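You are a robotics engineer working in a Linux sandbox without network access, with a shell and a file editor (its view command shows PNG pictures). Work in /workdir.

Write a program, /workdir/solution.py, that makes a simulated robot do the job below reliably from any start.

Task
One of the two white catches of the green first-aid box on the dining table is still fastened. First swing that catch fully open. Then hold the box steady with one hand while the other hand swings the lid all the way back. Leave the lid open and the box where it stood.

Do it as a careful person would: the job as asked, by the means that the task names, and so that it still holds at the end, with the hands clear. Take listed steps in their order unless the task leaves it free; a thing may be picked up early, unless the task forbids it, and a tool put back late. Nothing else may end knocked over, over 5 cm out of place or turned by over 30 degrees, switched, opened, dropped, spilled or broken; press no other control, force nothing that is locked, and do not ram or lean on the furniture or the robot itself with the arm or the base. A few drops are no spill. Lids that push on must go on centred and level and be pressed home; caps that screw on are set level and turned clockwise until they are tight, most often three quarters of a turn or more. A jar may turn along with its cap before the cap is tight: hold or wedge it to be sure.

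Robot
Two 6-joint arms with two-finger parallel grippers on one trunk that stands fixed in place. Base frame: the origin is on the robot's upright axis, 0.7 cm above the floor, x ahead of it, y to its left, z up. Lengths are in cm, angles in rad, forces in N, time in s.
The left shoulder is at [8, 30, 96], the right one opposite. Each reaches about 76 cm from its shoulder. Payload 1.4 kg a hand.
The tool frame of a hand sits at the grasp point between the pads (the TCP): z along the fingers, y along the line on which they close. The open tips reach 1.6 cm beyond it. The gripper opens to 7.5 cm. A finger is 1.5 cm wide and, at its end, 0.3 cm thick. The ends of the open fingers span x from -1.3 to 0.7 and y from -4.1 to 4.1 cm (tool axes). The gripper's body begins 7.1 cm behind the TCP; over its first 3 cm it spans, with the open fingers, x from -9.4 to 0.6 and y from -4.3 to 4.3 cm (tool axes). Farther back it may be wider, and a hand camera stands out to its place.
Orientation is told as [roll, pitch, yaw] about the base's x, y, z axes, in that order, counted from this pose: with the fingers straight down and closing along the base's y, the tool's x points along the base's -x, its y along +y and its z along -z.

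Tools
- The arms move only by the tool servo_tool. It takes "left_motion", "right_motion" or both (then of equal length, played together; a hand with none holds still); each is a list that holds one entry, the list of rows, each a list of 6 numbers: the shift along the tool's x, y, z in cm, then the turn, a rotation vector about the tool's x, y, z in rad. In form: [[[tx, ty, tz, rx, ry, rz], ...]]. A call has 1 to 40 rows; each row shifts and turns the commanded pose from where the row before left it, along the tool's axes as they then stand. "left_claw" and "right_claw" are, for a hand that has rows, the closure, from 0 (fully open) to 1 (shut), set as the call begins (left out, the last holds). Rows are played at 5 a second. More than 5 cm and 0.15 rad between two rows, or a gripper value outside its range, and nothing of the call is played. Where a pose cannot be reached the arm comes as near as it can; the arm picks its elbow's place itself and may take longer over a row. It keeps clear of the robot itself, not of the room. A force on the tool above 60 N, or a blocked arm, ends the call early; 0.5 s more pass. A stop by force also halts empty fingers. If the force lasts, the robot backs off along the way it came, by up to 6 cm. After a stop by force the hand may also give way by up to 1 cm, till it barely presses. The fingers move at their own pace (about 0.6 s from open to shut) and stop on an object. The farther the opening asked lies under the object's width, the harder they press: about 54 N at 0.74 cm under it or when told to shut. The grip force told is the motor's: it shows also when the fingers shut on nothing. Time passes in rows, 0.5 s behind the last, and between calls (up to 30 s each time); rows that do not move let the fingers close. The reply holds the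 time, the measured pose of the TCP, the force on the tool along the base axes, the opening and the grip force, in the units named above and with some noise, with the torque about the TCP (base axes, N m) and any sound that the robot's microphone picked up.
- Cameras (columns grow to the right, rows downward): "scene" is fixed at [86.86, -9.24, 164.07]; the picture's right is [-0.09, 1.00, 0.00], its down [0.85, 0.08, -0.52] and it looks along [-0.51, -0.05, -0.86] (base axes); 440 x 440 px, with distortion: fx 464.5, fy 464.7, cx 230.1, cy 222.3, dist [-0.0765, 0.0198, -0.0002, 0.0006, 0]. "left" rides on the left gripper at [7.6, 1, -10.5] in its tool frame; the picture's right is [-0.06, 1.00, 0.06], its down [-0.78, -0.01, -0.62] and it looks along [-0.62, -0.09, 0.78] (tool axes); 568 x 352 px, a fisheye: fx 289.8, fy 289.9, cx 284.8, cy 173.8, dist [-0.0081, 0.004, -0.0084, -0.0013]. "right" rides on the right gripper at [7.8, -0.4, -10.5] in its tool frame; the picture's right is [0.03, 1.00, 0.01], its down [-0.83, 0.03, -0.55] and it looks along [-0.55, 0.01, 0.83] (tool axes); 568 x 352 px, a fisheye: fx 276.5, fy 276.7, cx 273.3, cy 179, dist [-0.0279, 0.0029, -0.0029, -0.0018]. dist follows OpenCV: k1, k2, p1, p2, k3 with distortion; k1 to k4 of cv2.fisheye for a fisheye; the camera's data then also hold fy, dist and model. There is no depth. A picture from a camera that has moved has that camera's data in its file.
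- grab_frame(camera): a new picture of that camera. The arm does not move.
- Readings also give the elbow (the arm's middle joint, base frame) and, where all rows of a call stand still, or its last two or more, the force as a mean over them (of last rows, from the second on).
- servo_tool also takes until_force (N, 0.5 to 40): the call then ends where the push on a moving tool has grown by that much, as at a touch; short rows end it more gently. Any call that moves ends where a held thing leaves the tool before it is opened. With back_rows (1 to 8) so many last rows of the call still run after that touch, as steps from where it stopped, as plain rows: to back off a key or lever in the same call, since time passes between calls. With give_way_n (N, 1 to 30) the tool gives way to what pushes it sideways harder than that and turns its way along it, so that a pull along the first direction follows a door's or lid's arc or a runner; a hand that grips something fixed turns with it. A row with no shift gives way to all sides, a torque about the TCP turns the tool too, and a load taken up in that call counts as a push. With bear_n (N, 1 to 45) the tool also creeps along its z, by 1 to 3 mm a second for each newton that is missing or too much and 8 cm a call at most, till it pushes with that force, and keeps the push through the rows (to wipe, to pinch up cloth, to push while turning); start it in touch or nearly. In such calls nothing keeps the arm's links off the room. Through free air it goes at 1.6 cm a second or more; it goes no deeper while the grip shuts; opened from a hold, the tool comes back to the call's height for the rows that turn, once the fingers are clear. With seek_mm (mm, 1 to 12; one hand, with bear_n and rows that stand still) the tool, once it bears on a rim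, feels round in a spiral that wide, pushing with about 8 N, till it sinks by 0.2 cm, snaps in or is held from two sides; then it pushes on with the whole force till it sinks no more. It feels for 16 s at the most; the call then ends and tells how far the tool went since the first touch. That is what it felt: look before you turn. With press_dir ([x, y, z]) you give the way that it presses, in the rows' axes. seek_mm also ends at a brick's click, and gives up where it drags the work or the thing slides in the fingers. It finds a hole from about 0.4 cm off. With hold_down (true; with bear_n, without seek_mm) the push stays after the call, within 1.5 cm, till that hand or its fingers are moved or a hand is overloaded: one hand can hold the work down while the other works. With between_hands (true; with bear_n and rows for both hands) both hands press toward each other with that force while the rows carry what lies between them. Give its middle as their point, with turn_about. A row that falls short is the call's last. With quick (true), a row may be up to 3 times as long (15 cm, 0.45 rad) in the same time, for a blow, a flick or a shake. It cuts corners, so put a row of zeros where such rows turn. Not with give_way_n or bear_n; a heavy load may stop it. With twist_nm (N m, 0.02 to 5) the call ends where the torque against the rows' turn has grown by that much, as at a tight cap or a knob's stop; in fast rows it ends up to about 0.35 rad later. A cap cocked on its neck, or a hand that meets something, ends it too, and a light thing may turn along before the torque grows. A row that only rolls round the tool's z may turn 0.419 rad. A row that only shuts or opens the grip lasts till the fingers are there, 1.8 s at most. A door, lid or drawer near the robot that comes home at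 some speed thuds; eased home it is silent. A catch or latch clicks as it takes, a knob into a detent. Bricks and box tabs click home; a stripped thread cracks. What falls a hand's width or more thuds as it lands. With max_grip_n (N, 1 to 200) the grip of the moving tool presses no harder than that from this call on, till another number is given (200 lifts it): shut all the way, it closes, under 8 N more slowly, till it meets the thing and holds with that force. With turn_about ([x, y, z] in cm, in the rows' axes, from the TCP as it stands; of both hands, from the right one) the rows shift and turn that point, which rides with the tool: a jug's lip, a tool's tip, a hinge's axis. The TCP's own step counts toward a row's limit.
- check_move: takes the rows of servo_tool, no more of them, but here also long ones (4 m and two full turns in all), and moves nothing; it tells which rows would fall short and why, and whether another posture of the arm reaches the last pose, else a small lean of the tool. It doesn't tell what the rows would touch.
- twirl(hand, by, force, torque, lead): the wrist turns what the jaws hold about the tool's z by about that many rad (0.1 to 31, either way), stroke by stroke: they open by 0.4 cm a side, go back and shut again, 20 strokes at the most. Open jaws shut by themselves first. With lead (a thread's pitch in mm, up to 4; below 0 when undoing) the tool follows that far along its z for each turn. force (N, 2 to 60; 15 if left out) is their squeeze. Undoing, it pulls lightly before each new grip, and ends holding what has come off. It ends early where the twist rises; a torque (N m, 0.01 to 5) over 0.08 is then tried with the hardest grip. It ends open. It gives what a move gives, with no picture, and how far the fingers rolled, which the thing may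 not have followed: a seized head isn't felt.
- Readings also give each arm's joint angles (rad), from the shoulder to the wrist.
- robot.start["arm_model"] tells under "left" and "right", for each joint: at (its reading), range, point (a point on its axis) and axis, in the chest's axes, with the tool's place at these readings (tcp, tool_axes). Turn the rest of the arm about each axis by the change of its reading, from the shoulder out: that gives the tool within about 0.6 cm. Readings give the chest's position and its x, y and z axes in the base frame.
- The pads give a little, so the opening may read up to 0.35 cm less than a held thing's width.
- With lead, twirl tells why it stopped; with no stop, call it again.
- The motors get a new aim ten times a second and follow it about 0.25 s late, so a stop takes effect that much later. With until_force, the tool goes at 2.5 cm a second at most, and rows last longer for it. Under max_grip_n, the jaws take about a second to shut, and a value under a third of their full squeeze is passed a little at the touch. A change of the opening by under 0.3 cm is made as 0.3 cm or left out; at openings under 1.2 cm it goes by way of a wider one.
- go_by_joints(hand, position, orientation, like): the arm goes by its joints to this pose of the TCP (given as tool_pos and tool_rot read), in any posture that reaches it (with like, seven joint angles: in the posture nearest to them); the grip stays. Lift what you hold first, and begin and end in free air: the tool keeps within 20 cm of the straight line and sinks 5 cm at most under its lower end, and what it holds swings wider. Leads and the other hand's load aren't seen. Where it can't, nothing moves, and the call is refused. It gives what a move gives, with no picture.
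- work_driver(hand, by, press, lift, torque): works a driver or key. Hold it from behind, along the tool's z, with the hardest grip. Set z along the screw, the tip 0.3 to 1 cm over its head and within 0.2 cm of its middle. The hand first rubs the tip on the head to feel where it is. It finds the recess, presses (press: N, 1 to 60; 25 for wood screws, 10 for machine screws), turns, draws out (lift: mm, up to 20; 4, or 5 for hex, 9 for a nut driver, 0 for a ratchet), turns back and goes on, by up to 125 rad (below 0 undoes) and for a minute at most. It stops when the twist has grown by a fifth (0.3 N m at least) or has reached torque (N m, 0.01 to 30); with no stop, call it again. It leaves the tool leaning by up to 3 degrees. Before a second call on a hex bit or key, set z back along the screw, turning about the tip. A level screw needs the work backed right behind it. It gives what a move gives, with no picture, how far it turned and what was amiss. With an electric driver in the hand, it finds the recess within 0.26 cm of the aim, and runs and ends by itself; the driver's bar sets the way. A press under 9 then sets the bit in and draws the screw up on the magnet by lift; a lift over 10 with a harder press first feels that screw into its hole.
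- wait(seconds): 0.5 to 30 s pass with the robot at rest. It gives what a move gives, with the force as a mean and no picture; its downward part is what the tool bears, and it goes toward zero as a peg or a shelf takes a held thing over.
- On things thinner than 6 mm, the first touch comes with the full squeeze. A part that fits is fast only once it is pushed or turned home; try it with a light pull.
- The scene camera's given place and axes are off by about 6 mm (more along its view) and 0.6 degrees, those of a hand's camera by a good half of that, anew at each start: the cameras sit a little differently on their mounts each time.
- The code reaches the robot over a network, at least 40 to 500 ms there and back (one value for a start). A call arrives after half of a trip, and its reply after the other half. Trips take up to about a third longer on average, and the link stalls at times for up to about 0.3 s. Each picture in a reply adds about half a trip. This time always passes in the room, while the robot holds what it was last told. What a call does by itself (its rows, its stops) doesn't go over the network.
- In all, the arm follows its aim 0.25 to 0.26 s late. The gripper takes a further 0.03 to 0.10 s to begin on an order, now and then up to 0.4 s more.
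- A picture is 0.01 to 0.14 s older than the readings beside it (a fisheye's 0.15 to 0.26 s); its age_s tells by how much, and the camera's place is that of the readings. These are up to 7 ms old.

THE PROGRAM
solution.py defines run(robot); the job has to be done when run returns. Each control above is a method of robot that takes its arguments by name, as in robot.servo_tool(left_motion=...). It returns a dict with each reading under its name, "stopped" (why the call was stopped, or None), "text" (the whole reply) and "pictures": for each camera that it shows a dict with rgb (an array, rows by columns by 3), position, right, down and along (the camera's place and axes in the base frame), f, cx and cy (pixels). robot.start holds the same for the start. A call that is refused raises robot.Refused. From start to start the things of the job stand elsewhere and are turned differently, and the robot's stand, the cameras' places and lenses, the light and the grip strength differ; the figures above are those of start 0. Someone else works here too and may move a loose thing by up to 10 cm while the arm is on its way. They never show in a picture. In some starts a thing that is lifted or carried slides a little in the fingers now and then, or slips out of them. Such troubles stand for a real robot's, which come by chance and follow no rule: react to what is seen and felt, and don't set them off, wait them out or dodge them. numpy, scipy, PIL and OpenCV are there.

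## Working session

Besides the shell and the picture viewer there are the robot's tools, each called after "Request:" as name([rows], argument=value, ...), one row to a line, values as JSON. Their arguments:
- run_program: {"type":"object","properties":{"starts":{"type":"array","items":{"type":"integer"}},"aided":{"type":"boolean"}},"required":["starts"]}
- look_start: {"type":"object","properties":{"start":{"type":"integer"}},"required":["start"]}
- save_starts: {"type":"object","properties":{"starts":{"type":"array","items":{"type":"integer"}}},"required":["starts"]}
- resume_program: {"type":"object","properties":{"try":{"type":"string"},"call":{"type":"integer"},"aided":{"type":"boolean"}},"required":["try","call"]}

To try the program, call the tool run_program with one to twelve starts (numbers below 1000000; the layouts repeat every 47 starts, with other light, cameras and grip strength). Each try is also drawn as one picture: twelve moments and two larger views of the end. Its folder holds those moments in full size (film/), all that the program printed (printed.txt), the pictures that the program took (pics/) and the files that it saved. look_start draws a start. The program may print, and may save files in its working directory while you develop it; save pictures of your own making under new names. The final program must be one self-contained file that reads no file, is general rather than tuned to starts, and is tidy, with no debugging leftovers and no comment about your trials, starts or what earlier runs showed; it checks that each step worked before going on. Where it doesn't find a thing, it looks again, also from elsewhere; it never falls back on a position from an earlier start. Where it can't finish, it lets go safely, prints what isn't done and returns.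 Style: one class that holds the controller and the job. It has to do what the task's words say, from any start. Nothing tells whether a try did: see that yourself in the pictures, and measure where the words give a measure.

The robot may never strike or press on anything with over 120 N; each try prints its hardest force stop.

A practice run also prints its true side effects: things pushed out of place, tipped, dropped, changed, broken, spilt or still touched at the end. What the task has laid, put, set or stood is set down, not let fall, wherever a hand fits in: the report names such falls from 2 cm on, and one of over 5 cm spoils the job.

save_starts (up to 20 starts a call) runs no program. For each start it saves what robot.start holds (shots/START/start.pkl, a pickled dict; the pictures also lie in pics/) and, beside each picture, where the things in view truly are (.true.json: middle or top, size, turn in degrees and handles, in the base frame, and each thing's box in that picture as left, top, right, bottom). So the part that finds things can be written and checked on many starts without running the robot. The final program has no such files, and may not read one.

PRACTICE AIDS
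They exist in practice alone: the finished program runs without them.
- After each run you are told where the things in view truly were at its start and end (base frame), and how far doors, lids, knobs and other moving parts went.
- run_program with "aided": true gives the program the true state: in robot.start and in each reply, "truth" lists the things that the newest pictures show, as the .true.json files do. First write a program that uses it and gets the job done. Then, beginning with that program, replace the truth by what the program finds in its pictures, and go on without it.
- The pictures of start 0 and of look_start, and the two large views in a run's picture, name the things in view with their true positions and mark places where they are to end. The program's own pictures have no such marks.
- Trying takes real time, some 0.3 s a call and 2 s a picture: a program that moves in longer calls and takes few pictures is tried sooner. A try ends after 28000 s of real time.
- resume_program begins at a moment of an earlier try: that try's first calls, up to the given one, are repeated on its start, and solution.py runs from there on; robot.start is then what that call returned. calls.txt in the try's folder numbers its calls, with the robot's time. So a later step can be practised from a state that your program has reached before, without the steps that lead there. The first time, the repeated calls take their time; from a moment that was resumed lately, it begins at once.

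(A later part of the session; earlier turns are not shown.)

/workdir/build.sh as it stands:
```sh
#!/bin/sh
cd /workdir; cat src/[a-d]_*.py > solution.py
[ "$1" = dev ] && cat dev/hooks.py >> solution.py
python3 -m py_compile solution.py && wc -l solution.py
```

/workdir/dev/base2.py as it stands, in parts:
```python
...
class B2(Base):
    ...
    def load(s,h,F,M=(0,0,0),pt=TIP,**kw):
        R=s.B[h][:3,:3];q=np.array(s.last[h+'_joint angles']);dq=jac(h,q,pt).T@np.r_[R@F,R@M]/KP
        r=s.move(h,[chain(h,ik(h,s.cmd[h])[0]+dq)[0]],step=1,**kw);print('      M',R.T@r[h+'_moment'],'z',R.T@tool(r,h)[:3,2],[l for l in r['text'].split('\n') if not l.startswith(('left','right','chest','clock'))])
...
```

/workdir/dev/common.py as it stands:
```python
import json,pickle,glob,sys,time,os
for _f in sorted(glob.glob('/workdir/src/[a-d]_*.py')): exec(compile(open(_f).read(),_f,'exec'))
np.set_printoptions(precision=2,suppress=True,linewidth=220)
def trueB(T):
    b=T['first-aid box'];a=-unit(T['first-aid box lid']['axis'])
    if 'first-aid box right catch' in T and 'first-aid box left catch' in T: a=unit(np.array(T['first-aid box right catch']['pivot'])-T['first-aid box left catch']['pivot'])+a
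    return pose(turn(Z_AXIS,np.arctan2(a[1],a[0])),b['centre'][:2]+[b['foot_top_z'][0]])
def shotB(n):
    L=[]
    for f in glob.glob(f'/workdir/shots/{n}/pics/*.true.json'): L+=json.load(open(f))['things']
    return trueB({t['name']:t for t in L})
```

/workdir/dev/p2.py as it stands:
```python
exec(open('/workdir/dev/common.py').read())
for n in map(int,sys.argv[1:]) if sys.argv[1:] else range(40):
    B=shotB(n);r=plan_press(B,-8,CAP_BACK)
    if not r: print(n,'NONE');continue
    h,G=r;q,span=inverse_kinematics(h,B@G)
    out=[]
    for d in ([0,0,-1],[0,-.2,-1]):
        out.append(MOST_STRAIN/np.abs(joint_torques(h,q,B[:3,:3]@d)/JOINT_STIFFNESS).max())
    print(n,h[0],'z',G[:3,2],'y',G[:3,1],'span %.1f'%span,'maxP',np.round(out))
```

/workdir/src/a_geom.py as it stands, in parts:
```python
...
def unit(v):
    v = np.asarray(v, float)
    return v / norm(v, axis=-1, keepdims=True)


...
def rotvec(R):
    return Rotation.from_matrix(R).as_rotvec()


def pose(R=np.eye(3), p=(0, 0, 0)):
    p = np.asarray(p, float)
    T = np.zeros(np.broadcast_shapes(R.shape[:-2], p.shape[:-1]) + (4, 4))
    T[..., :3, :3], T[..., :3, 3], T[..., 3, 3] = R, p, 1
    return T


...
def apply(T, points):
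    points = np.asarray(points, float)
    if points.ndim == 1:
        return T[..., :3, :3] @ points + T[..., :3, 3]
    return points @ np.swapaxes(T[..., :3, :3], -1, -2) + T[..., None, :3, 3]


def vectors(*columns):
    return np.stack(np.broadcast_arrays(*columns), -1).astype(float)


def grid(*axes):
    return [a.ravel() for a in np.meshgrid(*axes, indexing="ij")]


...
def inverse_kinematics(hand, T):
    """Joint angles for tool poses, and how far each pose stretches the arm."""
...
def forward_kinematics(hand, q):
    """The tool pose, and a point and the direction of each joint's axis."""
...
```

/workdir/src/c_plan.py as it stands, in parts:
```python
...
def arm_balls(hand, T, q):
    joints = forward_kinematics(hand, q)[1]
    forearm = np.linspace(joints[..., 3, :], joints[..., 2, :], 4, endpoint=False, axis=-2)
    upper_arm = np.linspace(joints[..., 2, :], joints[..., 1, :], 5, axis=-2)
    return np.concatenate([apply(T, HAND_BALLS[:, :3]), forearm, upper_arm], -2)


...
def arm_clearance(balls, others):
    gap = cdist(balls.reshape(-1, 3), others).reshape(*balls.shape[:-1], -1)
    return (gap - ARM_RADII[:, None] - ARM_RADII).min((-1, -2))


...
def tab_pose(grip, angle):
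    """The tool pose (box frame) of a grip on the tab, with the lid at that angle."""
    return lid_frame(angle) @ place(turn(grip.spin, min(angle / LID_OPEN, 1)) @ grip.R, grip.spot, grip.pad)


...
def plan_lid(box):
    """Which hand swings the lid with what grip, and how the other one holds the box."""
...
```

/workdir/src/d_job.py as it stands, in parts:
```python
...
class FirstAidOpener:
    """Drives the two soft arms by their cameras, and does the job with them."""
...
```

View /workdir/start0/pics/000_scene.png

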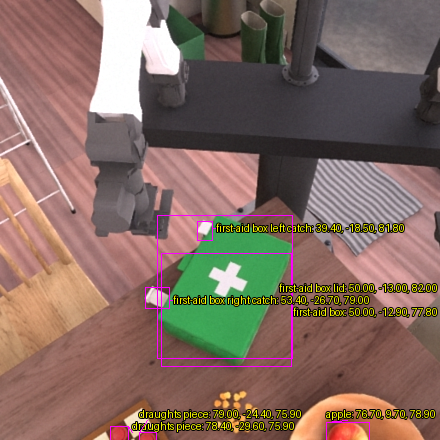

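```bash
cd /workdir && ls runs runs/022* | head -80; python3 dev/p2.py
```

```text
runs:
003_start0
004_start0
005_start0
006_start0
007_start0
008_start0
009_start0
010_start0
011_start0
012_start0
013_start0
014_start0
015_start0
016_start0
016_start39
017_start15
017_start18
017_start28
017_start39
017_start8
017_start9
018_start0
019_start0
020_start0
020_start15
020_start18
020_start23
020_start8
021_start18
022_start13
022_start15
022_start18
022_start28
023_start18
024_start18

runs/022_start13:
calls.txt
film
film.png
log.pkl
log.txt
pics
printed.txt
solution.py

runs/022_start15:
calls.txt
film
film.png
log.pkl
log.txt
pics
printed.txt
solution.py

runs/022_start18:
calls.txt
film
film.png
log.pkl
log.txt
pics
printed.txt
solution.py

runs/022_start28:
calls.txt
film
film.png
log.pkl
log.txt
pics
printed.txt
solution.py
0 r z [ 0.26 -0.27 -0.93] y [ 0.    0.96 -0.28] span 39.9 maxP [79. 75.]
1 l z [-0.64 -0.19 -0.74] y [ 0.   -0.97  0.24] span 47.0 maxP [41. 31.]
2 l z [-0.64 -0.21 -0.74] y [ 0.   -0.96  0.28] span 47.5 maxP [35. 29.]
3 r z [-0.59 -0.16 -0.79] y [-0.1  -0.96  0.28] span 46.2 maxP [40. 32.]
4 l z [-0.5  -0.24 -0.83] y [ 0.   -0.96  0.28] span 45.7 maxP [52. 48.]
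5 r z [-0.64 -0.21 -0.74] y [ 0.   -0.96  0.28] span 46.7 maxP [27. 38.]
6 l z [ 0.26 -0.27 -0.93] y [ 0.    0.96 -0.28] span 42.9 maxP [65. 64.]
7 l z [-0.57 -0.23 -0.79] y [ 0.   -0.96  0.28] span 46.7 maxP [30. 30.]
8 r z [ 0.61 -0.3  -0.73] y [ 0.1   0.95 -0.31] span 47.1 maxP [25. 36.]
9 r z [ 0.26 -0.27 -0.93] y [ 0.    0.96 -0.28] span 45.3 maxP [55. 57.]
10 r z [ 0.26 -0.3  -0.92] y [ 0.    0.95 -0.31] span 44.8 maxP [50. 56.]
11 l z [ 0.34 -0.26 -0.9 ] y [ 0.    0.96 -0.28] span 45.5 maxP [55. 56.]
12 r z [ 0.5  -0.24 -0.83] y [ 0.    0.96 -0.28] span 46.6 maxP [31. 39.]
13 l z [-0.72 -0.1  -0.69] y [-0.1  -0.96  0.24] span 48.3 maxP [29. 24.]
14 r z [ 0.17 -0.27 -0.95] y [ 0.    0.96 -0.28] span 44.5 maxP [64. 64.]
15 l z [-0.45 -0.2  -0.87] y [-0.1  -0.96  0.28] span 46.0 maxP [52. 47.]
16 l z [-0.57 -0.23 -0.79] y [ 0.   -0.96  0.28] span 45.9 maxP [27. 33.]
17 r z [-0.72 -0.1  -0.69] y [-0.1  -0.96  0.24] span 48.3 maxP [31. 25.]
18 r z [-0.71 -0.26 -0.66] y [ 0.   -0.93  0.37] span 50.5 maxP [20. 24.]
19 l z [-0.57 -0.23 -0.79] y [ 0.   -0.96  0.28] span 45.9 maxP [29. 30.]
20 r z [ 0.42 -0.28 -0.86] y [ 0.    0.95 -0.31] span 45.9 maxP [33. 49.]
21 l z [ 0.09 -0.34 -0.94] y [ 0.   -0.94  0.34] span 46.5 maxP [35. 52.]
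22 l z [-0.59 -0.16 -0.79] y [-0.1  -0.96  0.28] span 46.7 maxP [37. 31.]
23 r z [ 0.34 -0.26 -0.9 ] y [ 0.    0.96 -0.28] span 45.9 maxP [54. 55.]
24 l z [ 0.44 -0.17 -0.88] y [-0.1   0.96 -0.24] span 41.5 maxP [66. 70.]
25 r z [ 0.42 -0.25 -0.87] y [ 0.    0.96 -0.28] span 45.6 maxP [39. 48.]
26 r z [-0.57 -0.41 -0.71] y [ 0.19 -0.91  0.37] span 48.5 maxP [25. 35.]
27 l z [ 0.64 -0.21 -0.74] y [ 0.    0.96 -0.28] span 47.1 maxP [35. 29.]
28 r z [ 0.34 -0.29 -0.89] y [ 0.    0.95 -0.31] span 45.6 maxP [47. 54.]
29 r z [ 0.26 -0.27 -0.93] y [ 0.    0.96 -0.28] span 43.5 maxP [61. 61.]
30 l z [ 0.5  -0.24 -0.83] y [ 0.    0.96 -0.28] span 45.5 maxP [55. 45.]
31 l z [ 0.09 -0.27 -0.96] y [ 0.    0.96 -0.28] span 43.3 maxP [60. 67.]
32 l z [-0.54 -0.31 -0.78] y [ 0.1  -0.95  0.31] span 46.1 maxP [29. 46.]
33 r z [ 0.5  -0.27 -0.82] y [ 0.    0.95 -0.31] span 45.9 maxP [30. 47.]
34 l z [ 0.09 -0.31 -0.95] y [ 0.    0.95 -0.31] span 44.9 maxP [43. 56.]
35 r z [-0.64 -0.21 -0.74] y [ 0.   -0.96  0.28] span 46.1 maxP [25. 26.]
36 l z [-0.73 -0.02 -0.69] y [-0.2  -0.95  0.24] span 47.3 maxP [37. 34.]
37 l z [-0.09 -0.31 -0.95] y [ 0.   -0.95  0.31] span 45.0 maxP [43. 56.]
38 r z [-0.61 -0.33 -0.72] y [ 0.1  -0.93  0.34] span 48.3 maxP [23. 30.]
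39 l z [ 0.   -0.28 -0.96] y [ 0.    0.96 -0.28] span 43.5 maxP [55. 63.]
```

```bash
cd /workdir && cat dev/mkprobe.py; tail -30 runs/024_start18/solution.py; grep -h "check_move" runs/*/calls.txt | cut -c1-200 | head -5; grep -h -m2 "other arm" runs/022_start13/log.txt | cut -c1-600; grep -l "check_move" runs/*/solution.py
```

```text
exec(open('/workdir/dev/common.py').read())
rng=np.random.default_rng(0)
angles=np.linspace(0,LID_OPEN,11);P=[]
for n in range(40):
    B=shotB(n);plans=[]
    for sw,ho in itertools.permutations(HANDS):
        grips,sb=plan_swings(sw,B,angles)
        if not len(sb): continue
        for hold,hb in plan_holds(ho,B,angles):
            cl=arm_clearance(sb,hb);c=hold.cost+grips.cost+3*penalty(cl.min(1),7,2)
            for i in cheapest(c,3): plans.append((c[i],sw,pick(grips,i),ho,hold,cl[i].argmin(),cl[i].min()))
    plans.sort(key=lambda p:p[0])
    near=[p for p in plans[:120] if p[6]<9]
    print(n,'%.1f'%plans[0][6],end='; ')
    for k in ([0]+list(rng.integers(len(near),size=2)) if near else []):
        c,sw,g,ho,hold,a,cl=near[k]
        Ts,Th=B@tab_pose(g,angles[a]),B@hold.pinch
        bs,bh=[arm_balls(h,T,inverse_kinematics(h,T)[0]) for h,T in((sw,Ts),(ho,Th))]
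        gap=cdist(bs,bh)-ARM_RADII[:,None]-ARM_RADII;i,j=np.unravel_index(gap.argmin(),gap.shape)
        d=unit(bs[i]-bh[j]);t=(cl-np.linspace(10,-3,14))[:,None]
        P.append(dict(n=n,k=int(k),paths={sw:shifted(Ts,0*t*d),ho:shifted(Th,t*d)}))
print(len(P))
pickle.dump(P,open('/workdir/dev/probes.pkl','wb'))
src=''.join(open(f).read() for f in sorted(glob.glob('/workdir/src/[a-d]_*.py')))
data=[{h:[p['paths'][h][0].round(5).tolist(),p['paths'][h][-1,:3,3].round(4).tolist()] for h in HANDS} for p in P]
open('/workdir/solution.py','w').write(src+'''
DATA=%r
def run(robot):
    import pickle
    j=FirstAidOpener(robot);out=[]
    for p in DATA:
        k={}
        for h in HANDS:
            T=np.array(p[h][0]);q=inverse_kinematics(h,np.array([j.aim[h],T]))[0]
            qq=np.linspace(*q,10)[1:];qq[:,0]=q[0,0];q2=np.tile(q[1],(8,1));q2[:,0]=np.linspace(q[0,0],q[1,0],9)[1:];path=forward_kinematics(h,np.r_[qq,q2])[0]
            path=np.concatenate([[j.aim[h]],path,pose(path[-1,:3,:3],np.linspace(T[:3,3],p[h][1],14))])
            st=inv(path[:-1])@path[1:]
            k[h+'_motion']=[np.c_[st[:,:3,3],rotvec(st[:,:3,:3])].tolist()]
        try: r=robot.check_move(**k);out.append({a:b for a,b in r.items() if a!='pictures'})
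        except Exception as e: out.append(repr(e))
    pickle.dump(out,open('out.pkl','wb'));0
'''%data)
from PIL import Image
def run(robot):
    def shot(i,r):
        g=robot.grab_frame(camera='right');Image.fromarray(g['pictures']['right']['rgb']).save('s%d.png'%i)
        print(i,r['right_tool_pos'],r['right_tool_rot'],r['right_grip_width'],r['right_gripper_force'],r['right_wrist_force'],[(t['centre'],t['now']) for t in g['truth'] if 'left catch' in t['name']])
    shot(0,robot.start)
    for i,w in enumerate((0.4,0.8,1.2,1.6,2.2)):
        shot(i+1,robot.servo_tool(right_motion=[[[0]*6]*4],right_claw=1-w/7.5))
1 0.6 s check_move
2 0.8 s check_move
3 1.1 s check_move
4 1.3 s check_move
5 1.6 s check_move
   57 100.4 r [ 9.49 -3.78 24.3 ] dq [0 0 0 0 0 0] F [ 1 -1  1] w 7.5 0N ang [90.0, 90.0, 0.3] box [-0.3 -0.1  0. ] -1 0 right hand out of reach, approached as far as the arm can: row 1 (row 1: the arm would meet the other arm; short by 1.9 cm and 0.052 rad)
   61 103.8 r [10.7  -4.47 23.52] dq [0 0 0 0 0 0] F [1 1 0] w 0.0 40N ang [90.0, 90.0, 0.3] box [-0.3 -0.1  0. ] -1 0 right hand out of reach, approached as far as the arm can: row 1 (row 1: the arm would meet the other arm; short by 0.8 cm and 0.017 rad)
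runs/018_start0/solution.py
runs/019_start0/solution.py
```

```bash
cd /workdir && ls runs/019_start0; python3 -c "
import pickle
o=pickle.load(open('runs/019_start0/out.pkl','rb'))
print(len(o))
for x in o[:4]: print(str(x)[:900]);print()
"; cat dev/a2.py
```

```text
calls.txt
film
film.png
out.pkl
pics
printed.txt
solution.py
99
{'stopped': None, 'text': 'left hand would fall short: row 30, 31 (row 30: the arm is stretched; short by 0.6 cm and 0.0 rad; no clear posture reaches the last pose from here; it does with the tool turned by [-0.192, -0.122, -0.122] rad about the base axes)', 'left hand would fall short': 'row 30, 31 (row 30: the arm is stretched; short by 0.6 cm and 0.0 rad; no clear posture reaches the last pose from here; it does with the tool turned by [-0.192, -0.122, -0.122] rad about the base axes)', 'truth': [{'name': 'first-aid box left catch', 'centre': [39.4, -18.5, 81.8], 'handles': [[39.1, -19.1, 83.1]], 'moves': 'turns', 'axis': [0.94, -0.35, 0.0], 'pivot': [39.4, -18.5, 79.0], 'now': 0.0, 'shut_open': [0.0, 90.0]}, {'name': 'first-aid box', 'centre': [50.0, -12.9, 77.8], 'size': [25.0, 17.0, 7.0], 'yaw': -21.0, 'tilt': 0, 'foot_top_z': [74.3, 81.3]}, {'name': 'first-aid box lid', 'centre':

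{'stopped': None, 'text': 'every row is in reach', 'every row is in reach': '', 'truth': [{'name': 'first-aid box left catch', 'centre': [39.4, -18.5, 81.8], 'handles': [[39.1, -19.1, 83.1]], 'moves': 'turns', 'axis': [0.94, -0.35, 0.0], 'pivot': [39.4, -18.5, 79.0], 'now': 0.0, 'shut_open': [0.0, 90.0]}, {'name': 'first-aid box', 'centre': [50.0, -12.9, 77.8], 'size': [25.0, 17.0, 7.0], 'yaw': -21.0, 'tilt': 0, 'foot_top_z': [74.3, 81.3]}, {'name': 'first-aid box lid', 'centre': [50.0, -13.0, 82.0], 'handles': [[46.7, -21.7, 82.0]], 'moves': 'turns', 'axis': [-0.94, 0.35, 0.0], 'pivot': [53.1, -4.8, 81.5], 'now': -0.0, 'shut_open': [0.0, 100.0]}, {'name': 'first-aid box right catch', 'centre': [53.4, -26.7, 79.0], 'handles': [[52.9, -27.9, 78.3]], 'moves': 'turns', 'axis': [0.94, -0.35, 0.0], 'pivot': [54.4, -24.1, 79.0], 'now': 90.0, 'shut_open': [0.0, 90.0]}, {'name': 'saline bottle',

{'stopped': None, 'text': 'every row is in reach', 'every row is in reach': '', 'truth': [{'name': 'first-aid box left catch', 'centre': [39.4, -18.5, 81.8], 'handles': [[39.1, -19.1, 83.1]], 'moves': 'turns', 'axis': [0.94, -0.35, 0.0], 'pivot': [39.4, -18.5, 79.0], 'now': 0.0, 'shut_open': [0.0, 90.0]}, {'name': 'first-aid box', 'centre': [50.0, -12.9, 77.8], 'size': [25.0, 17.0, 7.0], 'yaw': -21.0, 'tilt': 0, 'foot_top_z': [74.3, 81.3]}, {'name': 'first-aid box lid', 'centre': [50.0, -13.0, 82.0], 'handles': [[46.7, -21.7, 82.0]], 'moves': 'turns', 'axis': [-0.94, 0.35, 0.0], 'pivot': [53.1, -4.8, 81.5], 'now': -0.0, 'shut_open': [0.0, 100.0]}, {'name': 'first-aid box right catch', 'centre': [53.4, -26.7, 79.0], 'handles': [[52.9, -27.9, 78.3]], 'moves': 'turns', 'axis': [0.94, -0.35, 0.0], 'pivot': [54.4, -24.1, 79.0], 'now': 90.0, 'shut_open': [0.0, 90.0]}, {'name': 'saline bottle',

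{'stopped': None, 'text': 'left hand would fall short: row 29, 30, 31 (row 29: the arm would meet the other arm; short by 0.8 cm and 0.0 rad; another posture of the arm reaches the last pose)', 'left hand would fall short': 'row 29, 30, 31 (row 29: the arm would meet the other arm; short by 0.8 cm and 0.0 rad; another posture of the arm reaches the last pose)', 'truth': [{'name': 'first-aid box left catch', 'centre': [39.4, -18.5, 81.8], 'handles': [[39.1, -19.1, 83.1]], 'moves': 'turns', 'axis': [0.94, -0.35, 0.0], 'pivot': [39.4, -18.5, 79.0], 'now': 0.0, 'shut_open': [0.0, 90.0]}, {'name': 'first-aid box', 'centre': [50.0, -12.9, 77.8], 'size': [25.0, 17.0, 7.0], 'yaw': -21.0, 'tilt': 0, 'foot_top_z': [74.3, 81.3]}, {'name': 'first-aid box lid', 'centre': [50.0, -13.0, 82.0], 'handles': [[46.7, -21.7, 82.0]], 'moves': 'turns', 'axis': [-0.94, 0.35, 0.0], 'pivot': [53.1, -4.8, 81.5], '

exec(open('/workdir/dev/common.py').read())
import re,collections
P=pickle.load(open('dev/probes.pkl','rb'));O=pickle.load(open('runs/019_start0/out.pkl','rb'))
D=collections.defaultdict(list);free=0;other=[]
for p,o in zip(P,O):
    t=o['text']
    m=re.findall(r'row (\d+): the arm would meet the other arm; short by ([\d.]+)',t)
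    if not m and 'every' not in t: other.append((p['n'],t[:100]));continue
    r=min(int(x[0]) for x in m) if m else 41
    if r<18: other.append((p['n'],r));continue
    k=int(np.clip(r-18,0,13))
    b=[arm_balls(h,p['paths'][h][k],inverse_kinematics(h,p['paths'][h][k])[0]) for h in HANDS]
    g=cdist(*b)-ARM_RADII[:,None]-ARM_RADII
    D[tuple(sorted(map(int,np.unravel_index(g.argmin(),g.shape))))].append('%d:%.1f%s'%(p['n'],g.min(),'+'+m[0][1] if m else 'f'))
for k in sorted(D): print(k,*sorted(set(D[k])))
print(len(other),other[:8])
```

```bash
cd /workdir && python3 dev/a2.py | cut -c1-400
```

```text
(0, 2) 37:-3.0f
(0, 7) 26:-3.0f 38:-3.0f 5:-3.0f 7:-3.0f
(1, 2) 35:-3.0+0.5 35:-3.0+0.9 36:-3.0+0.8 36:-3.0+1.3
(1, 6) 34:-1.8f 39:-1.8f
(1, 7) 26:-3.0f 38:-3.0+1.2
(2, 3) 36:-2.4f
(2, 4) 35:-3.0+0.3
(2, 5) 14:-3.0f 21:-3.0f 25:-3.0f 32:-3.0f 33:-3.0f 34:-3.0f 37:-3.0f 39:-3.0f
(2, 6) 33:-3.0f 34:-3.0f
(4, 14) 13:-3.0f 15:-3.0f 18:-3.0f 19:-3.0f 22:-3.0f 4:-3.0f
(5, 7) 13:1.0+0.8 18:-1.0+0.4 1:-1.0+0.4 1:-1.0+0.5 1:-1.0+0.8 2:-1.0+0.6 2:-1.0+0.9 2:0.0+0.9 5:-2.0+0.9 7:-3.0f
(6, 7) 11:-2.0+0.4 11:-3.0+0.5 27:-3.0f 30:-3.0f 6:-3.0+0.4
(7, 8) 11:-2.8f 30:-2.4f 6:-2.4f
(7, 9) 30:-3.0f
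(9, 14) 0:-3.0f 12:-3.0f 23:-3.0f 29:-3.0f 39:-3.0f 9:-3.0f
(11, 17) 18:2.0+0.5
(14, 15) 10:-2.2+0.5 28:-2.4+1.1
(14, 16) 29:0.9+1.2
11 [(0, 'left hand would fall short: row 30, 31 (row 30: the arm is stretched; short by 0.6 cm and 0.0 rad; n'), (10, 14), (15, "right hand would fall short: row 30, 31 (row 30: the arm can't take that pose from this posture; sho"), (19, 'right hand would fall short: row 29, 30, 31 (row 29: the arm is stretched; short by 0.4 cm and 0.0 r'), (19, 'right hand would fall short: row 29, 30, 31 (row 29
```

```bash
cd /workdir && cat > dev/mkprobe2.py <<'EOF'
exec(open('/workdir/dev/common.py').read())
from multiprocessing import Pool
def gap(q):
    b=[arm_balls(h,forward_kinematics(h,q[h])[0],q[h]) for h in HANDS]
    return arm_clearance(*b)
def one(n):
    rng=np.random.default_rng(n);B=shotB(n);sw,g,ho,hold=plan_lid(B);out=[]
    for t in range(400):
        a=rng.uniform(0,LID_OPEN)
        q={sw:inverse_kinematics(sw,B@tab_pose(g,a))[0],ho:inverse_kinematics(ho,B@hold.pinch)[0]}
        for h in HANDS:
            q[h]=np.clip(q[h]+rng.normal(0,rng.choice([.05,.25]),6),JOINT_LOW+.25,JOINT_HIGH-.25);q[h][2]=max(q[h][2],.7)
        if min(apply(forward_kinematics(h,q[h])[0],HAND_BALLS[:,:3])[:,0].min() for h in HANDS)<22: continue
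        h=rng.choice(HANDS);q0=np.arange(-.3,1.3,.01)
        gs=np.array([gap({**q,h:np.r_[x,q[h][1:]]}) for x in q0])
        if gs[0]<12 or gs.min()>-2.5: continue
        i,j=np.argmax(gs<12),np.argmax(gs<-2.5)
        Q={k:np.tile(q[k],(26,1)) for k in HANDS};Q[h][:,0]=np.linspace(q0[i],q0[j],26)
        out.append(dict(n=n,Q=Q,h=str(h)))
        if len(out)>=14: break
    return out
with Pool(2) as p: P=sum(p.map(one,range(40)),[])
print(len(P));pickle.dump(P,open('/workdir/dev/probes2.pkl','wb'))
src=''.join(open(f).read() for f in sorted(glob.glob('/workdir/src/[a-d]_*.py')))
data=[{h:p['Q'][h][[0,-1]].round(5).tolist() for h in HANDS} for p in P]
open('/workdir/solution.py','w').write(src+'''
DATA=%r
def run(robot):
    import pickle
    j=FirstAidOpener(robot);out=[]
    for p in DATA:
        k={}
        for h in HANDS:
            q=np.array([inverse_kinematics(h,j.aim[h])[0],p[h][0]])
            qq=np.linspace(*q,10)[1:];qq[:,0]=q[0,0];q2=np.tile(q[1],(5,1));q2[:,0]=np.linspace(q[0,0],q[1,0],6)[1:]
            path=np.concatenate([[j.aim[h]],forward_kinematics(h,np.r_[qq,q2,np.linspace(*p[h],26)])[0]])
            st=inv(path[:-1])@path[1:]
            k[h+'_motion']=[np.c_[st[:,:3,3],rotvec(st[:,:3,:3])].tolist()]
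        try: out.append(robot.check_move(**k)['text'])
        except Exception as e: out.append(repr(e))
    pickle.dump(out,open('out.pkl','wb'))
    raise RuntimeError('probe only')
'''%data)
EOF
time python3 dev/mkprobe2.py
```

```text
560
real	1m43.186s
user	2m57.669s
sys	0m5.293s
```

Request:
run_program(starts=[0], aided=true)

```text
start 0: the program crashed; ended at 146 s after 560 calls; force stops 0; side effects: none; picture: runs/025_start0/film.png
truly, at the start (base frame, cm): first-aid box left catch middle [39.4, -18.5, 81.8], turned to 0.0 degrees (shut 0.0, open 90.0); first-aid box middle [50.0, -12.9, 77.8], turned -21.0 degrees; first-aid box lid middle [50.0, -13.0, 82.0], turned to -0.0 degrees (shut 0.0, open 100.0); first-aid box right catch middle [53.4, -26.7, 79.0], turned to 90.0 degrees (shut 0.0, open 90.0); saline bottle middle [42.8, -14.5, 77.6], turned -21.0 degrees; saline bottle middle [39.7, -13.3, 77.6], turned -21.0 degrees; bandage roll middle [47.4, -7.3, 77.2]; bandage roll middle [43.1, -5.6, 77.2]; plaster pack middle [56.7, -12.2, 75.9], turned -18.0 degrees; right charger bay spring contact middle [43.3, 61.0, 83.5], slid to -0.0 (shut 0.0, open 0.3); battery charger middle [42.8, 64.6, 82.8], turned -48.0 degrees; draughts piece middle [78.4, -29.6, 75.9], turned 125.0 degrees; draughts piece middle [79.0, -24.4, 75.9], turned 125.0 degrees; apple middle [76.7, 9.7, 78.9], turned 137.0 degrees
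truly, at the end (base frame, cm): first-aid box left catch middle [39.4, -18.5, 81.8], turned to 0.0 degrees (shut 0.0, open 90.0); first-aid box middle [50.0, -12.9, 77.8], turned -21.0 degrees; first-aid box lid middle [50.0, -13.0, 82.0], turned to -0.0 degrees (shut 0.0, open 100.0); first-aid box right catch middle [53.4, -26.7, 79.0], turned to 90.0 degrees (shut 0.0, open 90.0); saline bottle middle [42.8, -14.5, 77.6], turned -21.0 degrees; saline bottle middle [39.7, -13.3, 77.6], turned -21.0 degrees; bandage roll middle [47.4, -7.3, 77.2]; bandage roll middle [43.1, -5.6, 77.2]; plaster pack middle [56.7, -12.2, 75.9], turned -18.0 degrees; right charger bay spring contact middle [43.3, 61.0, 83.5], slid to -0.0 (shut 0.0, open 0.3); battery charger middle [42.8, 64.6, 82.8], turned -48.0 degrees; draughts piece middle [78.4, -29.6, 75.9], turned 125.0 degrees; draughts piece middle [79.0, -24.4, 75.9], turned 125.0 degrees; apple middle [76.7, 9.7, 78.9], turned 137.0 degrees
truly, parts that move: first-aid box left catch turns from 0 (shut) to 90 (open) degrees: 0 at the start, 0 to 0 on the way, 0 at the end; first-aid box lid turns from 0 (shut) to 100 (open) degrees: -0 at the start, -0 to -0 on the way, -0 at the end; first-aid box right catch turns from 0 (shut) to 90 (open) degrees: 90 at the start, 90 to 90 on the way, 90 at the end; right charger bay spring contact slides from 0 (shut) to 3 (open) mm: -0 at the start, -0 to -0 on the way, -0 at the end
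Traceback (most recent call last):
  File "solution.py", line 1177, in run
    raise RuntimeError('probe only')
RuntimeError: probe only
```

```bash
cd /workdir && ./build.sh dev; cat > dev/a3.py <<'EOF'
exec(open('/workdir/dev/common.py').read())
import re,collections
P=pickle.load(open('dev/probes2.pkl','rb'));O=pickle.load(open('runs/025_start0/out.pkl','rb'))
D=collections.defaultdict(list);other=[];S=[]
for p,t in zip(P,O):
    m=re.findall(r'row (\d+): the arm would meet the other arm; short by ([\d.]+)',t)
    if not m and 'every' not in t: other.append((p['n'],t[:140]));continue
    r=min(int(x[0]) for x in m) if m else 41
    if r<15: other.append((p['n'],r));continue
    k=int(np.clip(r-15,0,25))
    q=[p['Q'][h][k] for h in HANDS];S.append((q,bool(m)))
    b=[arm_balls(h,forward_kinematics(h,x)[0],x) for h,x in zip(HANDS,q)]
    g=cdist(*b)-ARM_RADII[:,None]-ARM_RADII
    D[tuple(sorted(map(int,np.unravel_index(g.argmin(),g.shape))))].append(g.min() if m else -9)
for k in sorted(D): print(k,len(D[k]),'%.1f %.1f %.1f'%tuple(np.percentile(D[k],[0,50,100])),end=' | ')
print(len(other),other[:6]);pickle.dump(S,open('dev/meet.pkl','wb'))
EOF
python3 dev/a3.py
```

```text
1237 solution.py
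(0, 2) 3 -1.8 0.5 1.2 | (0, 3) 3 -0.5 1.2 2.4 | (0, 4) 3 -0.8 0.7 1.0 | (0, 5) 1 2.4 2.4 2.4 | (0, 6) 1 -0.1 -0.1 -0.1 | (0, 7) 10 -1.1 2.7 4.4 | (0, 8) 9 -0.6 2.3 3.9 | (0, 9) 10 -0.4 1.5 5.9 | (0, 11) 11 1.8 7.6 9.1 | (0, 13) 2 0.0 0.4 0.8 | (0, 14) 6 -9.0 -2.1 4.0 | (0, 15) 16 2.4 4.2 6.2 | (0, 16) 7 2.3 4.4 4.7 | (0, 17) 4 3.8 4.4 6.3 | (0, 18) 1 7.2 7.2 7.2 | (0, 19) 1 3.4 3.4 3.4 | (1, 2) 2 -0.4 2.2 4.8 | (1, 4) 2 -9.0 -5.5 -2.0 | (1, 7) 6 -9.0 -1.6 3.5 | (1, 8) 3 -2.3 -1.9 -1.6 | (1, 9) 8 -9.0 -0.5 0.8 | (1, 10) 1 1.1 1.1 1.1 | (1, 11) 6 1.6 2.9 6.8 | (1, 13) 2 0.0 0.2 0.4 | (1, 14) 3 -1.7 2.2 2.9 | (1, 15) 10 1.7 2.4 6.5 | (1, 16) 9 1.3 1.7 3.7 | (1, 17) 2 3.2 3.3 3.5 | (1, 19) 1 6.4 6.4 6.4 | (2, 3) 2 -9.0 -9.0 -9.0 | (2, 4) 1 -9.0 -9.0 -9.0 | (2, 5) 14 -9.0 3.2 6.6 | (2, 6) 2 -1.2 -0.5 0.2 | (2, 7) 6 -9.0 -5.6 0.7 | (2, 8) 3 -9.0 -2.1 -2.0 | (2, 14) 6 -9.0 -9.0 6.5 | (2, 15) 1 5.4 5.4 5.4 | (2, 16) 3 1.5 3.1 5.2 | (2, 17) 3 3.9 4.5 4.7 | (2, 18) 1 6.6 6.6 6.6 | (3, 3) 1 -9.0 -9.0 -9.0 | (3, 5) 4 0.6 4.2 6.2 | (3, 6) 2 -9.0 -5.2 -1.4 | (3, 7) 3 -9.0 -2.0 -0.8 | (3, 8) 1 -1.9 -1.9 -1.9 | (3, 9) 3 -9.0 -1.6 0.3 | (3, 11) 1 3.2 3.2 3.2 | (3, 13) 1 -9.0 -9.0 -9.0 | (3, 14) 7 -9.0 -2.7 1.8 | (3, 15) 3 1.3 1.4 3.4 | (4, 4) 1 0.6 0.6 0.6 | (4, 5) 7 -1.9 -1.1 2.1 | (4, 6) 2 -0.8 -0.3 0.2 | (4, 7) 3 -9.0 -2.2 -1.2 | (4, 8) 3 -9.0 -2.5 -0.1 | (4, 9) 3 -9.0 -9.0 -2.5 | (4, 10) 2 -9.0 -4.4 0.3 | (4, 11) 4 -0.1 1.5 2.3 | (4, 12) 2 -9.0 -5.4 -1.8 | (4, 14) 12 -9.0 -4.7 4.4 | (4, 15) 3 1.8 2.5 3.1 | (4, 16) 3 0.8 1.3 2.1 | (4, 17) 2 0.4 1.6 2.7 | (4, 18) 7 1.1 2.4 4.8 | (4, 19) 8 1.0 3.6 5.5 | (4, 20) 1 1.5 1.5 1.5 | (4, 21) 1 -1.0 -1.0 -1.0 | (5, 7) 6 -2.0 0.4 5.3 | (5, 8) 1 0.6 0.6 0.6 | (5, 9) 3 -0.7 1.8 3.0 | (5, 10) 4 -9.0 -1.7 0.2 | (5, 11) 9 1.3 6.6 9.3 | (5, 12) 2 -0.7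 2.1 5.0 | (5, 13) 1 -1.7 -1.7 -1.7 | (5, 14) 4 -2.0 1.5 3.5 | (5, 15) 4 1.8 2.9 4.8 | (5, 16) 8 2.9 4.7 7.0 | (5, 17) 5 3.5 6.6 10.3 | (5, 18) 1 4.9 4.9 4.9 | (5, 19) 2 6.1 7.4 8.6 | (5, 20) 1 2.1 2.1 2.1 | (5, 21) 1 0.6 0.6 0.6 | (6, 7) 1 -2.7 -2.7 -2.7 | (6, 9) 1 -1.3 -1.3 -1.3 | (6, 10) 2 -1.6 -1.2 -0.7 | (6, 11) 9 0.8 1.6 3.4 | (6, 12) 1 -1.7 -1.7 -1.7 | (6, 13) 1 -1.4 -1.4 -1.4 | (6, 14) 1 -9.0 -9.0 -9.0 | (6, 15) 6 1.1 2.4 5.5 | (6, 16) 4 2.6 3.9 4.3 | (6, 17) 2 4.0 4.9 5.8 | (6, 18) 2 3.3 3.5 3.7 | (6, 20) 2 1.5 1.8 2.0 | (7, 7) 1 -9.0 -9.0 -9.0 | (7, 9) 1 -9.0 -9.0 -9.0 | (7, 10) 1 -1.7 -1.7 -1.7 | (7, 11) 2 0.7 4.0 7.3 | (7, 14) 8 -9.0 2.6 3.3 | (7, 15) 4 0.3 2.1 3.2 | (7, 16) 1 4.3 4.3 4.3 | (7, 17) 3 2.9 3.9 4.1 | (7, 20) 1 2.6 2.6 2.6 | (8, 8) 1 -9.0 -9.0 -9.0 | (8, 9) 1 -9.0 -9.0 -9.0 | (8, 13) 1 -9.0 -9.0 -9.0 | (8, 14) 12 -9.0 -9.0 2.4 | (9, 9) 1 -0.9 -0.9 -0.9 | (9, 10) 1 0.7 0.7 0.7 | (9, 11) 3 -0.7 0.3 2.7 | (9, 12) 2 -1.3 -0.8 -0.4 | (9, 14) 5 -9.0 -9.0 6.3 | (9, 15) 1 2.6 2.6 2.6 | (9, 16) 4 -0.4 0.7 4.3 | (9, 17) 3 1.4 2.0 2.3 | (9, 18) 2 3.8 5.1 6.3 | (9, 19) 3 2.9 3.3 4.8 | (10, 14) 5 -9.0 -9.0 0.5 | (10, 17) 1 -0.6 -0.6 -0.6 | (11, 14) 14 -9.0 1.3 5.5 | (11, 17) 1 2.8 2.8 2.8 | (12, 14) 3 -1.5 -1.1 -0.4 | (14, 14) 14 -9.0 1.0 7.8 | (14, 15) 23 -2.0 0.9 5.5 | (14, 16) 15 -9.0 1.3 7.8 | (14, 17) 16 -1.4 2.4 6.9 | (14, 18) 3 -0.6 1.3 2.6 | (14, 20) 2 -9.0 -2.3 4.4 | (15, 16) 2 0.2 1.0 1.8 | (15, 17) 5 -9.0 -0.3 2.3 | (15, 18) 1 6.0 6.0 6.0 | (15, 19) 2 3.6 3.9 4.2 | (16, 16) 1 0.8 0.8 0.8 | (16, 17) 11 -0.7 0.9 5.4 | (16, 18) 1 6.2 6.2 6.2 | (17, 17) 9 -0.8 1.5 4.5 | 10 [(3, "left hand would fall short: row 39, 40 (row 39: the arm would meet the robot's body; short by 1.1 cm and 0.035 rad; no clear posture reaches"), (4, 13), (4, 13), (4, 12), (10,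 "left hand would fall short: row 37, 38, 39, 40 (row 37: the arm would meet the robot's body; short by 1.1 cm and 0.017 rad; no clear posture"), (10, "right hand would fall short: row 35, 36, 37, 38, 39, 40 (row 35: the arm would meet the robot's body; short by 1.5 cm and 0.017 rad; no clea")]
```

```bash
cd /workdir && cat > dev/a4.py <<'EOF'
exec(open('/workdir/dev/common.py').read())
import re,collections
P=pickle.load(open('dev/probes2.pkl','rb'));O=pickle.load(open('runs/025_start0/out.pkl','rb'))
free=[];hit=[]
for p,t in zip(P,O):
    m=re.findall(r'row (\d+): the arm would meet the other arm; short by ([\d.]+)',t)
    if not m and 'every' not in t: continue
    r=min(int(x[0]) for x in m) if m else 41
    if r<16: continue
    k=r-15
    free+=[[p['Q'][h][j] for h in HANDS] for j in range(max(0,k-2),k)]
    if m: hit.append([p['Q'][h][k] for h in HANDS])
free,hit=np.array(free),np.array(hit);pickle.dump((free,hit),open('dev/meet.pkl','wb'))
def segs(Q):
    out=[]
    for i,h in enumerate(HANDS):
        T,J,_=forward_kinematics(h,Q[:,i]);tcp=T[:,:3,3]
        S={'up':(J[:,1],J[:,2]),'e-k':(J[:,2],J[:,3]),'e-w':(J[:,2],J[:,4]),'k-w':(J[:,3],J[:,4]),'w-t':(J[:,4],tcp),'t':(tcp,tcp)}
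        out.append({k:np.linspace(*v,25,axis=1) for k,v in S.items()})
    D={}
    for a,b in itertools.combinations_with_replacement(out[0],2):
        D[a,b]=np.minimum(*[norm(out[i][a][:,:,None]-out[1-i][b][:,None],axis=-1).min((1,2)) for i in (0,1)])
    return D
F,H=segs(free),segs(hit)
for k in F: print(k,np.sort(F[k])[[0,1,3,10,20,40]].round(1),'hits under min: %d of %d'%((H[k]<F[k].min()).sum(),len(hit)))
EOF
python3 dev/a4.py
```

```text
('up', 'up') [21.5 22.1 22.7 24.1 25.2 26.5] hits under min: 2 of 483
('up', 'e-k') [10.9 11.  11.4 14.2 15.  16.5] hits under min: 1 of 483
('up', 'e-w') [ 9.   9.3 13.2 14.4 15.3 16.2] hits under min: 0 of 483
('up', 'k-w') [11.  11.4 12.1 14.4 14.9 16.2] hits under min: 1 of 483
('up', 'w-t') [ 7.6  8.5 10.1 12.1 13.3 15.1] hits under min: 1 of 483
('up', 't') [ 7.6  8.5 10.1 12.2 13.3 16.2] hits under min: 1 of 483
('e-k', 'e-k') [ 5.8  6.4  7.7  8.4  9.2 11. ] hits under min: 0 of 483
('e-k', 'e-w') [4.3 5.  6.1 7.2 8.  9. ] hits under min: 0 of 483
('e-k', 'k-w') [ 5.8  6.4  7.8  9.3 10.7 11.7] hits under min: 0 of 483
('e-k', 'w-t') [5.9 6.  6.1 6.7 7.3 8.6] hits under min: 7 of 483
('e-k', 't') [5.9 6.  6.1 6.7 7.3 8.8] hits under min: 7 of 483
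('e-w', 'e-w') [6.4 6.7 7.2 8.3 9.  9.7] hits under min: 2 of 483
('e-w', 'k-w') [ 4.3  5.   6.7  8.4  9.1 10.5] hits under min: 0 of 483
('e-w', 'w-t') [5.4 5.8 6.  6.7 7.  7.7] hits under min: 3 of 483
('e-w', 't') [5.4 5.8 6.  6.7 7.  7.7] hits under min: 3 of 483
('k-w', 'k-w') [ 9.9 10.2 10.7 11.7 12.2 13.2] hits under min: 2 of 483
('k-w', 'w-t') [5.8 6.3 6.4 7.  7.4 8.1] hits under min: 3 of 483
('k-w', 't') [5.8 6.4 6.4 7.  7.4 8.1] hits under min: 3 of 483
('w-t', 'w-t') [0.4 0.4 0.4 1.4 1.8 2.9] hits under min: 0 of 483
('w-t', 't') [0.4 0.7 0.9 1.6 2.3 3.2] hits under min: 0 of 483
('t', 't') [1.6 1.6 2.3 3.4 4.1 5.1] hits under min: 0 of 483
```

```bash
cd /workdir && cat > dev/a5.py <<'EOF'
exec(open('/workdir/dev/common.py').read())
from scipy.optimize import least_squares
import collections
free,hit=pickle.load(open('dev/meet.pkl','rb'))
FT=vectors(*grid([-0.3],[-4,4],[0.8,-1.8]))
def balls(Q):
    out=[]
    for i,h in enumerate(HANDS):
        T,J,_=forward_kinematics(h,Q[:,i]);out.append(np.concatenate([arm_balls(h,T,Q[:,i]),apply(T,FT)],1))
    return out
R=np.r_[ARM_RADII,[1.]*len(FT)]
a,b=balls(hit);D=norm(a[:,:,None]-b[:,None],axis=-1);g=D-R[:,None]-R
m=g.min((1,2));print(np.percentile(m,[0,5,25,50,75,90,95,99,100]).round(1))
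C=collections.defaultdict(list)
for x in g:
    if x.min()>3: C[tuple(sorted(map(int,np.unravel_index(x.argmin(),x.shape))))].append(round(float(x.min()),1))
print(dict(C))
L=pickle.load(open('runs/022_start13/log.pkl','rb'))
for e in L:
    if 55<=e['n']<=66:
        Q=np.array([[np.delete(e['read'][h+'_joint angles'],2) for h in HANDS]]);a,b=balls(Q);x=cdist(a[0],b[0])-R[:,None]-R
        o=np.argsort(x.ravel())[:4];print(e['n'],[(tuple(map(int,np.unravel_index(i,x.shape))),round(float(x.ravel()[i]),1)) for i in o],Q)
EOF
python3 dev/a5.py; dev/L 022_start13 50 66
```

```text
[-3.5 -2.2 -0.8  0.7  2.4  4.   4.8  6.1  6.9]
{(16, 27): [3.8], (7, 17): [3.9], (17, 17): [4.5, 3.4, 3.4], (17, 27): [3.9, 4.4, 4.7, 5.3], (9, 16): [4.3], (16, 17): [3.2, 5.4, 3.4], (4, 18): [4.8], (16, 18): [6.2], (11, 26): [3.8, 4.8, 3.8, 5.1, 5.3, 5.1, 5.3, 4.6, 4.8, 4.3], (9, 19): [3.3, 4.8], (18, 26): [6.1], (4, 19): [5.0, 3.7, 3.7, 5.5, 3.3, 3.6], (16, 25): [3.3], (11, 24): [4.4, 3.3, 3.6, 4.0, 4.4, 4.0, 3.4, 4.4, 4.1], (18, 27): [6.3], (16, 26): [5.0], (14, 16): [4.3], (15, 18): [6.0], (18, 24): [4.8], (15, 24): [3.4, 4.6], (14, 17): [3.8, 3.9, 3.6, 6.9, 4.0, 3.0], (17, 26): [3.3], (15, 19): [4.2, 3.6], (2, 16): [5.2], (19, 25): [5.4], (3, 11): [3.2], (7, 14): [3.3], (2, 17): [4.5], (9, 18): [3.8], (14, 15): [4.9, 3.0], (19, 26): [6.1, 3.6], (2, 18): [6.6], (9, 24): [5.8], (10, 24): [3.2], (14, 20): [4.4], (15, 25): [4.3, 4.0], (2, 15): [5.4], (17, 25): [4.4], (11, 14): [3.5, 3.4, 4.7], (4, 26): [5.7], (11, 25): [3.3], (4, 14): [4.4], (4, 15): [3.1]}
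58 [((17, 4), 5.6), ((17, 9), 5.7), ((16, 4), 6.3), ((18, 9), 6.7)] [[[ 0.29  0.98  1.02  0.87  0.93 -1.17]
  [ 0.96  0.44  1.56  0.41  2.21 -0.59]]]
59 [((17, 4), 5.6), ((17, 9), 5.7), ((16, 4), 6.3), ((18, 9), 6.7)] [[[ 0.29  0.98  1.02  0.87  0.93 -1.17]
  [ 0.96  0.44  1.56  0.41  2.21 -0.59]]]
65 [((17, 4), 5.5), ((17, 9), 5.7), ((16, 4), 6.3), ((18, 9), 6.7)] [[[ 0.29  0.98  1.02  0.87  0.93 -1.17]
  [ 0.96  0.44  1.56  0.41  2.21 -0.6 ]]]
PLAN pry left z [-0.67 -0.07 -0.74] y [-0.2 -0.94 0.28] x [0.71 -0.33 -0.62]
PLAN lid left w 4.0 z [0. 0.64 -0.77] x [-0. -0.77 -0.64] spin [140. 0. 0.] tip [0. -9.11 7.02] hold [12. -6. 5.85] z [-0.71 -0. -0.71] crack 12
 50 84.8 l [0.1 -9.17 6.63] dq [6 -6 0 -3 -3 -3] F [0 0 -1] w 6.2 0N lid[-0.0] box [-0.3 -0.1 0.] -1 0
 51 85.8 l [0.05 -9.12 7.29] dq [6 -13 9 -16 -5 1] F [-2 1 -1] w 6.2 0N lid[-0.0] box [-0.3 -0.1 0.] -1 0
 52 86.8 l [-0.04 -9.09 7.09] dq [3 -7 1 -7 -6 0] F [7 -1 1] w 6.2 0N lid[-0.0] box [-0.3 -0.1 0.] -1 0
 LOC 13 l 0.83 250 tip [-0.04 -9.15 6.99] jump [-0. -0.06 -0.1] err [-0.9 1.2 -1.2] [-0.2 -0.5 -1.3] 
 54 89.8 l [-0.03 -9.2 7.12] dq [4 -2 -3 -5 -7 -3] F [-4 1 0] w 4.0 9N lid[0.3] box [-0.3 -0.1 0.] -1 0
 55 91.0 l [-0.03 -9.2 7.12] dq [4 -2 -3 -5 -7 -3] F [-2 1 -1] w 4.0 9N lid[0.3] box [-0.3 -0.1 0.] -1 0
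brace_box right
 57 100.4 r [9.49 -3.78 24.3] dq [0 0 0 0 0 0] F [1 -1 1] w 7.5 0N lid[0.3] box [-0.3 -0.1 0.] -1 0 right hand out of reach, approached as far as the arm can: row 1 (row 1: the arm would meet the other arm; short by 1.9 cm and 0.052 rad)
 TRK 14 True 0.74 [-0.25 -0.11] -1.0 lid 0.5
 LOC 15 r 0.91 110 tip [10.74 -4.45 23.56] jump [1.25 -0.76 -0.74] err [-1.3 0.7 -0.8] [1. -0.7 -1.5] [90. 90. 0.5]
 60 102.9 r [10.76 -4.46 23.53] dq [-1 0 -1 2 -2 0] F [0 -1 1] w 0.0 40N lid[0.3] box [-0.3 -0.1 0.] -1 0
 61 103.8 r [10.7 -4.47 23.52] dq [0 0 0 0 0 0] F [1 1 0] w 0.0 40N lid[0.3] box [-0.3 -0.1 0.] -1 0 right hand out of reach, approached as far as the arm can: row 1 (row 1: the arm would meet the other arm; short by 0.8 cm and 0.017 rad)
 62 104.6 r [10.71 -4.49 23.5] dq [0 0 0 0 0 0] F [1 1 2] w 0.0 41N lid[0.3] box [-0.3 -0.1 0.] -1 0 right hand out of reach, approached as far as the arm can: row 1 (row 1: the arm would meet the other arm; short by 1.0 cm and 0.017 rad)
 63 105.4 r [10.71 -4.49 23.5] dq [0 0 0 0 0 0] F [1 2 1] w 0.0 41N lid[0.3] box [-0.3 -0.1 0.] -1 0 right hand out of reach, approached as far as the arm can: row 1 (row 1: the arm would meet the other arm; short by 0.9 cm and 0.017 rad)
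 64 106.2 r [10.71 -4.49 23.5] dq [0 0 0 0 0 0] F [0 1 2] w 0.0 41N lid[0.3] box [-0.3 -0.1 0.] -1 0 right hand out of reach, approached as far as the arm can: row 1 (row 1: the arm would meet the other arm; short by 1.0 cm and 0.017 rad)
 LOC 16 r 0.90 103 tip [10.73 -4.54 23.49] jump [0.03 -0.05 -0.02] err [-1.3 0.8 -0.8] [0.9 -0.6 -1.4] [90. 90. 0.5]
 66 107.2 r [10.73 -4.54 23.49] dq [0 0 0 0 0 0] F [0 0 1] w 0.0 41N lid[0.3] box [-0.3 -0.1 0.] -1 0 right hand out of reach, approached as far as the arm can: row 1 (row 1: the arm would meet the other arm; short by 1.0 cm and 0.017 rad)
PLAN lid left w 4.0 z [0. 0.64 -0.77] x [-0. -0.77 -0.64] spin [140. 0. 0.] tip [0. -9.11 7.02] hold [12. -6. 5.85] z [-0.71 -0. -0.71] crack 12
PLAN lid left w 4.0 z [0. 0.64 -0.77] x [-0. -0.77 -0.64] spin [140. 0. 0.] tip [0. -9.11 7.02] hold [12. -6. 5.85] z [-0.71 -0. -0.71] crack 12
PLAN lid left w 4.0 z [0. 0.64 -0.77] x [-0. -0.77 -0.64] spin [140. 0. 0.] tip [0. -9.11 7.02] hold [12. -6. 5.85] z [-0.71 -0. -0.71] crack 12
PLAN lid left w 4.0 z [0. 0.64 -0.77] x [-0. -0.77 -0.64] spin [140. 0. 0.] tip [0. -9.11 7.02] hold [12. -6. 5.85] z [-0.71 -0. -0.71] crack 12
PLAN lid left w 4.0 z [0. 0.64 -0.77] x [-0. -0.77 -0.64] spin [140. 0. 0.] tip [0. -9.11 7.02] hold [12. -6. 5.85] z [-0.71 -0. -0.71] crack 12
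PLAN lid left w 4.0 z [0. 0.64 -0.77] x [-0. -0.77 -0.64] spin [140. 0. 0.] tip [0. -9.11 7.02] hold [12. -6. 5.85] z [-0.71 -0. -0.71] crack 12
PLAN lid left w 4.0 z [0. 0.64 -0.77] x [-0. -0.77 -0.64] spin [140. 0. 0.] tip [0. -9.11 7.02] hold [12. -6. 5.85] z [-0.71 -0. -0.71] crack 12
```

```bash
cd /workdir && cat > dev/a6.py <<'EOF'
exec(open('/workdir/dev/common.py').read())
from scipy.optimize import least_squares
import collections
free,hit=pickle.load(open('dev/meet.pkl','rb'))
def frames(Q):
    out=[]
    for i,h in enumerate(HANDS):
        T,J,A=forward_kinematics(h,Q[:,i]);F=[T]
        for a,b in ((3,4),(2,3),(1,2)):
            x=unit(J[:,b]-J[:,a]);y=A[:,1];F.append(pose(np.stack([x,y,np.cross(x,y)],-1),J[:,a]))
        out.append(np.stack(F,1))
    return out
# link, x, y, z, r
M=np.array([(0,-.3,4,.8,1),(0,-.5,3.5,-3,1.2),(0,-4.2,2.6,-4.5,1.2),(0,-1.2,3,-8.6,2),(0,-7.6,3,-8.6,2),(0,-4.4,0,-12,4),(0,-4.4,0,-16.6,4.5),(0,3,0,-11.5,1.5),(0,8.6,0,-11.4,2.4),(1,7.4,0,4,4),
 (2,25.2,0,0,4.5),(2,19,0,1.5,4),(2,12.6,0,3,4),(2,6.3,0,4.5,4),(3,26.4,0,0,5.5),(3,19.8,0,0,6),(3,13.2,0,0,6)],float)
link=M[:,0].astype(int);sym=M[:,2]!=0
def gaps(F,x):
    x=x.reshape(-1,4);x=np.r_[x,x[sym]*[1,-1,1,1]];L=np.r_[link,link[sym]]
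    a,b=[np.einsum('nkij,kj->nki',f[:,L,:3,:3],x[:,:3])+f[:,L,:3,3] for f in F]
    return (norm(a[:,:,None]-b[:,None],axis=-1)-x[:,3,None]-x[:,3]).min((1,2))
FH,FF=frames(hit),frames(free[1::2]);x0=M[:,1:].ravel()
pc=lambda m:np.percentile(m,[0,5,25,50,75,90,95,99,100]).round(1)
print(pc(gaps(FH,x0)))
w=np.tile([.5,.5,.5,.15],len(M));w[1::4][~sym]=100
r=least_squares(lambda x:np.r_[gaps(FH,x)+.3,np.minimum(gaps(FF,x),0),w*(x-x0)],x0,loss='soft_l1',f_scale=.5,max_nfev=40)
print(np.c_[link,r.x.reshape(-1,4)].round(1));print(pc(gaps(FH,r.x)),pc(gaps(FF,r.x)))
EOF
python3 dev/a6.py
```

```text
Traceback (most recent call last):
  File "/workdir/dev/a6.py", line 23, in <module>
    print(pc(gaps(FH,x0)))
             ~~~~^^^^^^^
  File "/workdir/dev/a6.py", line 19, in gaps
    a,b=[np.einsum('nkij,kj->nki',f[:,L,:3,:3],x[:,:3])+f[:,L,:3,3] for f in F]
         ~~~~~~~~~~~~~~~~~~~~~~~~~~~~~~~~~~~~~~~~~~~~~~^~~~~~~~~~~~
ValueError: operands could not be broadcast together with shapes (483,22,3) (22,483,3) 
```

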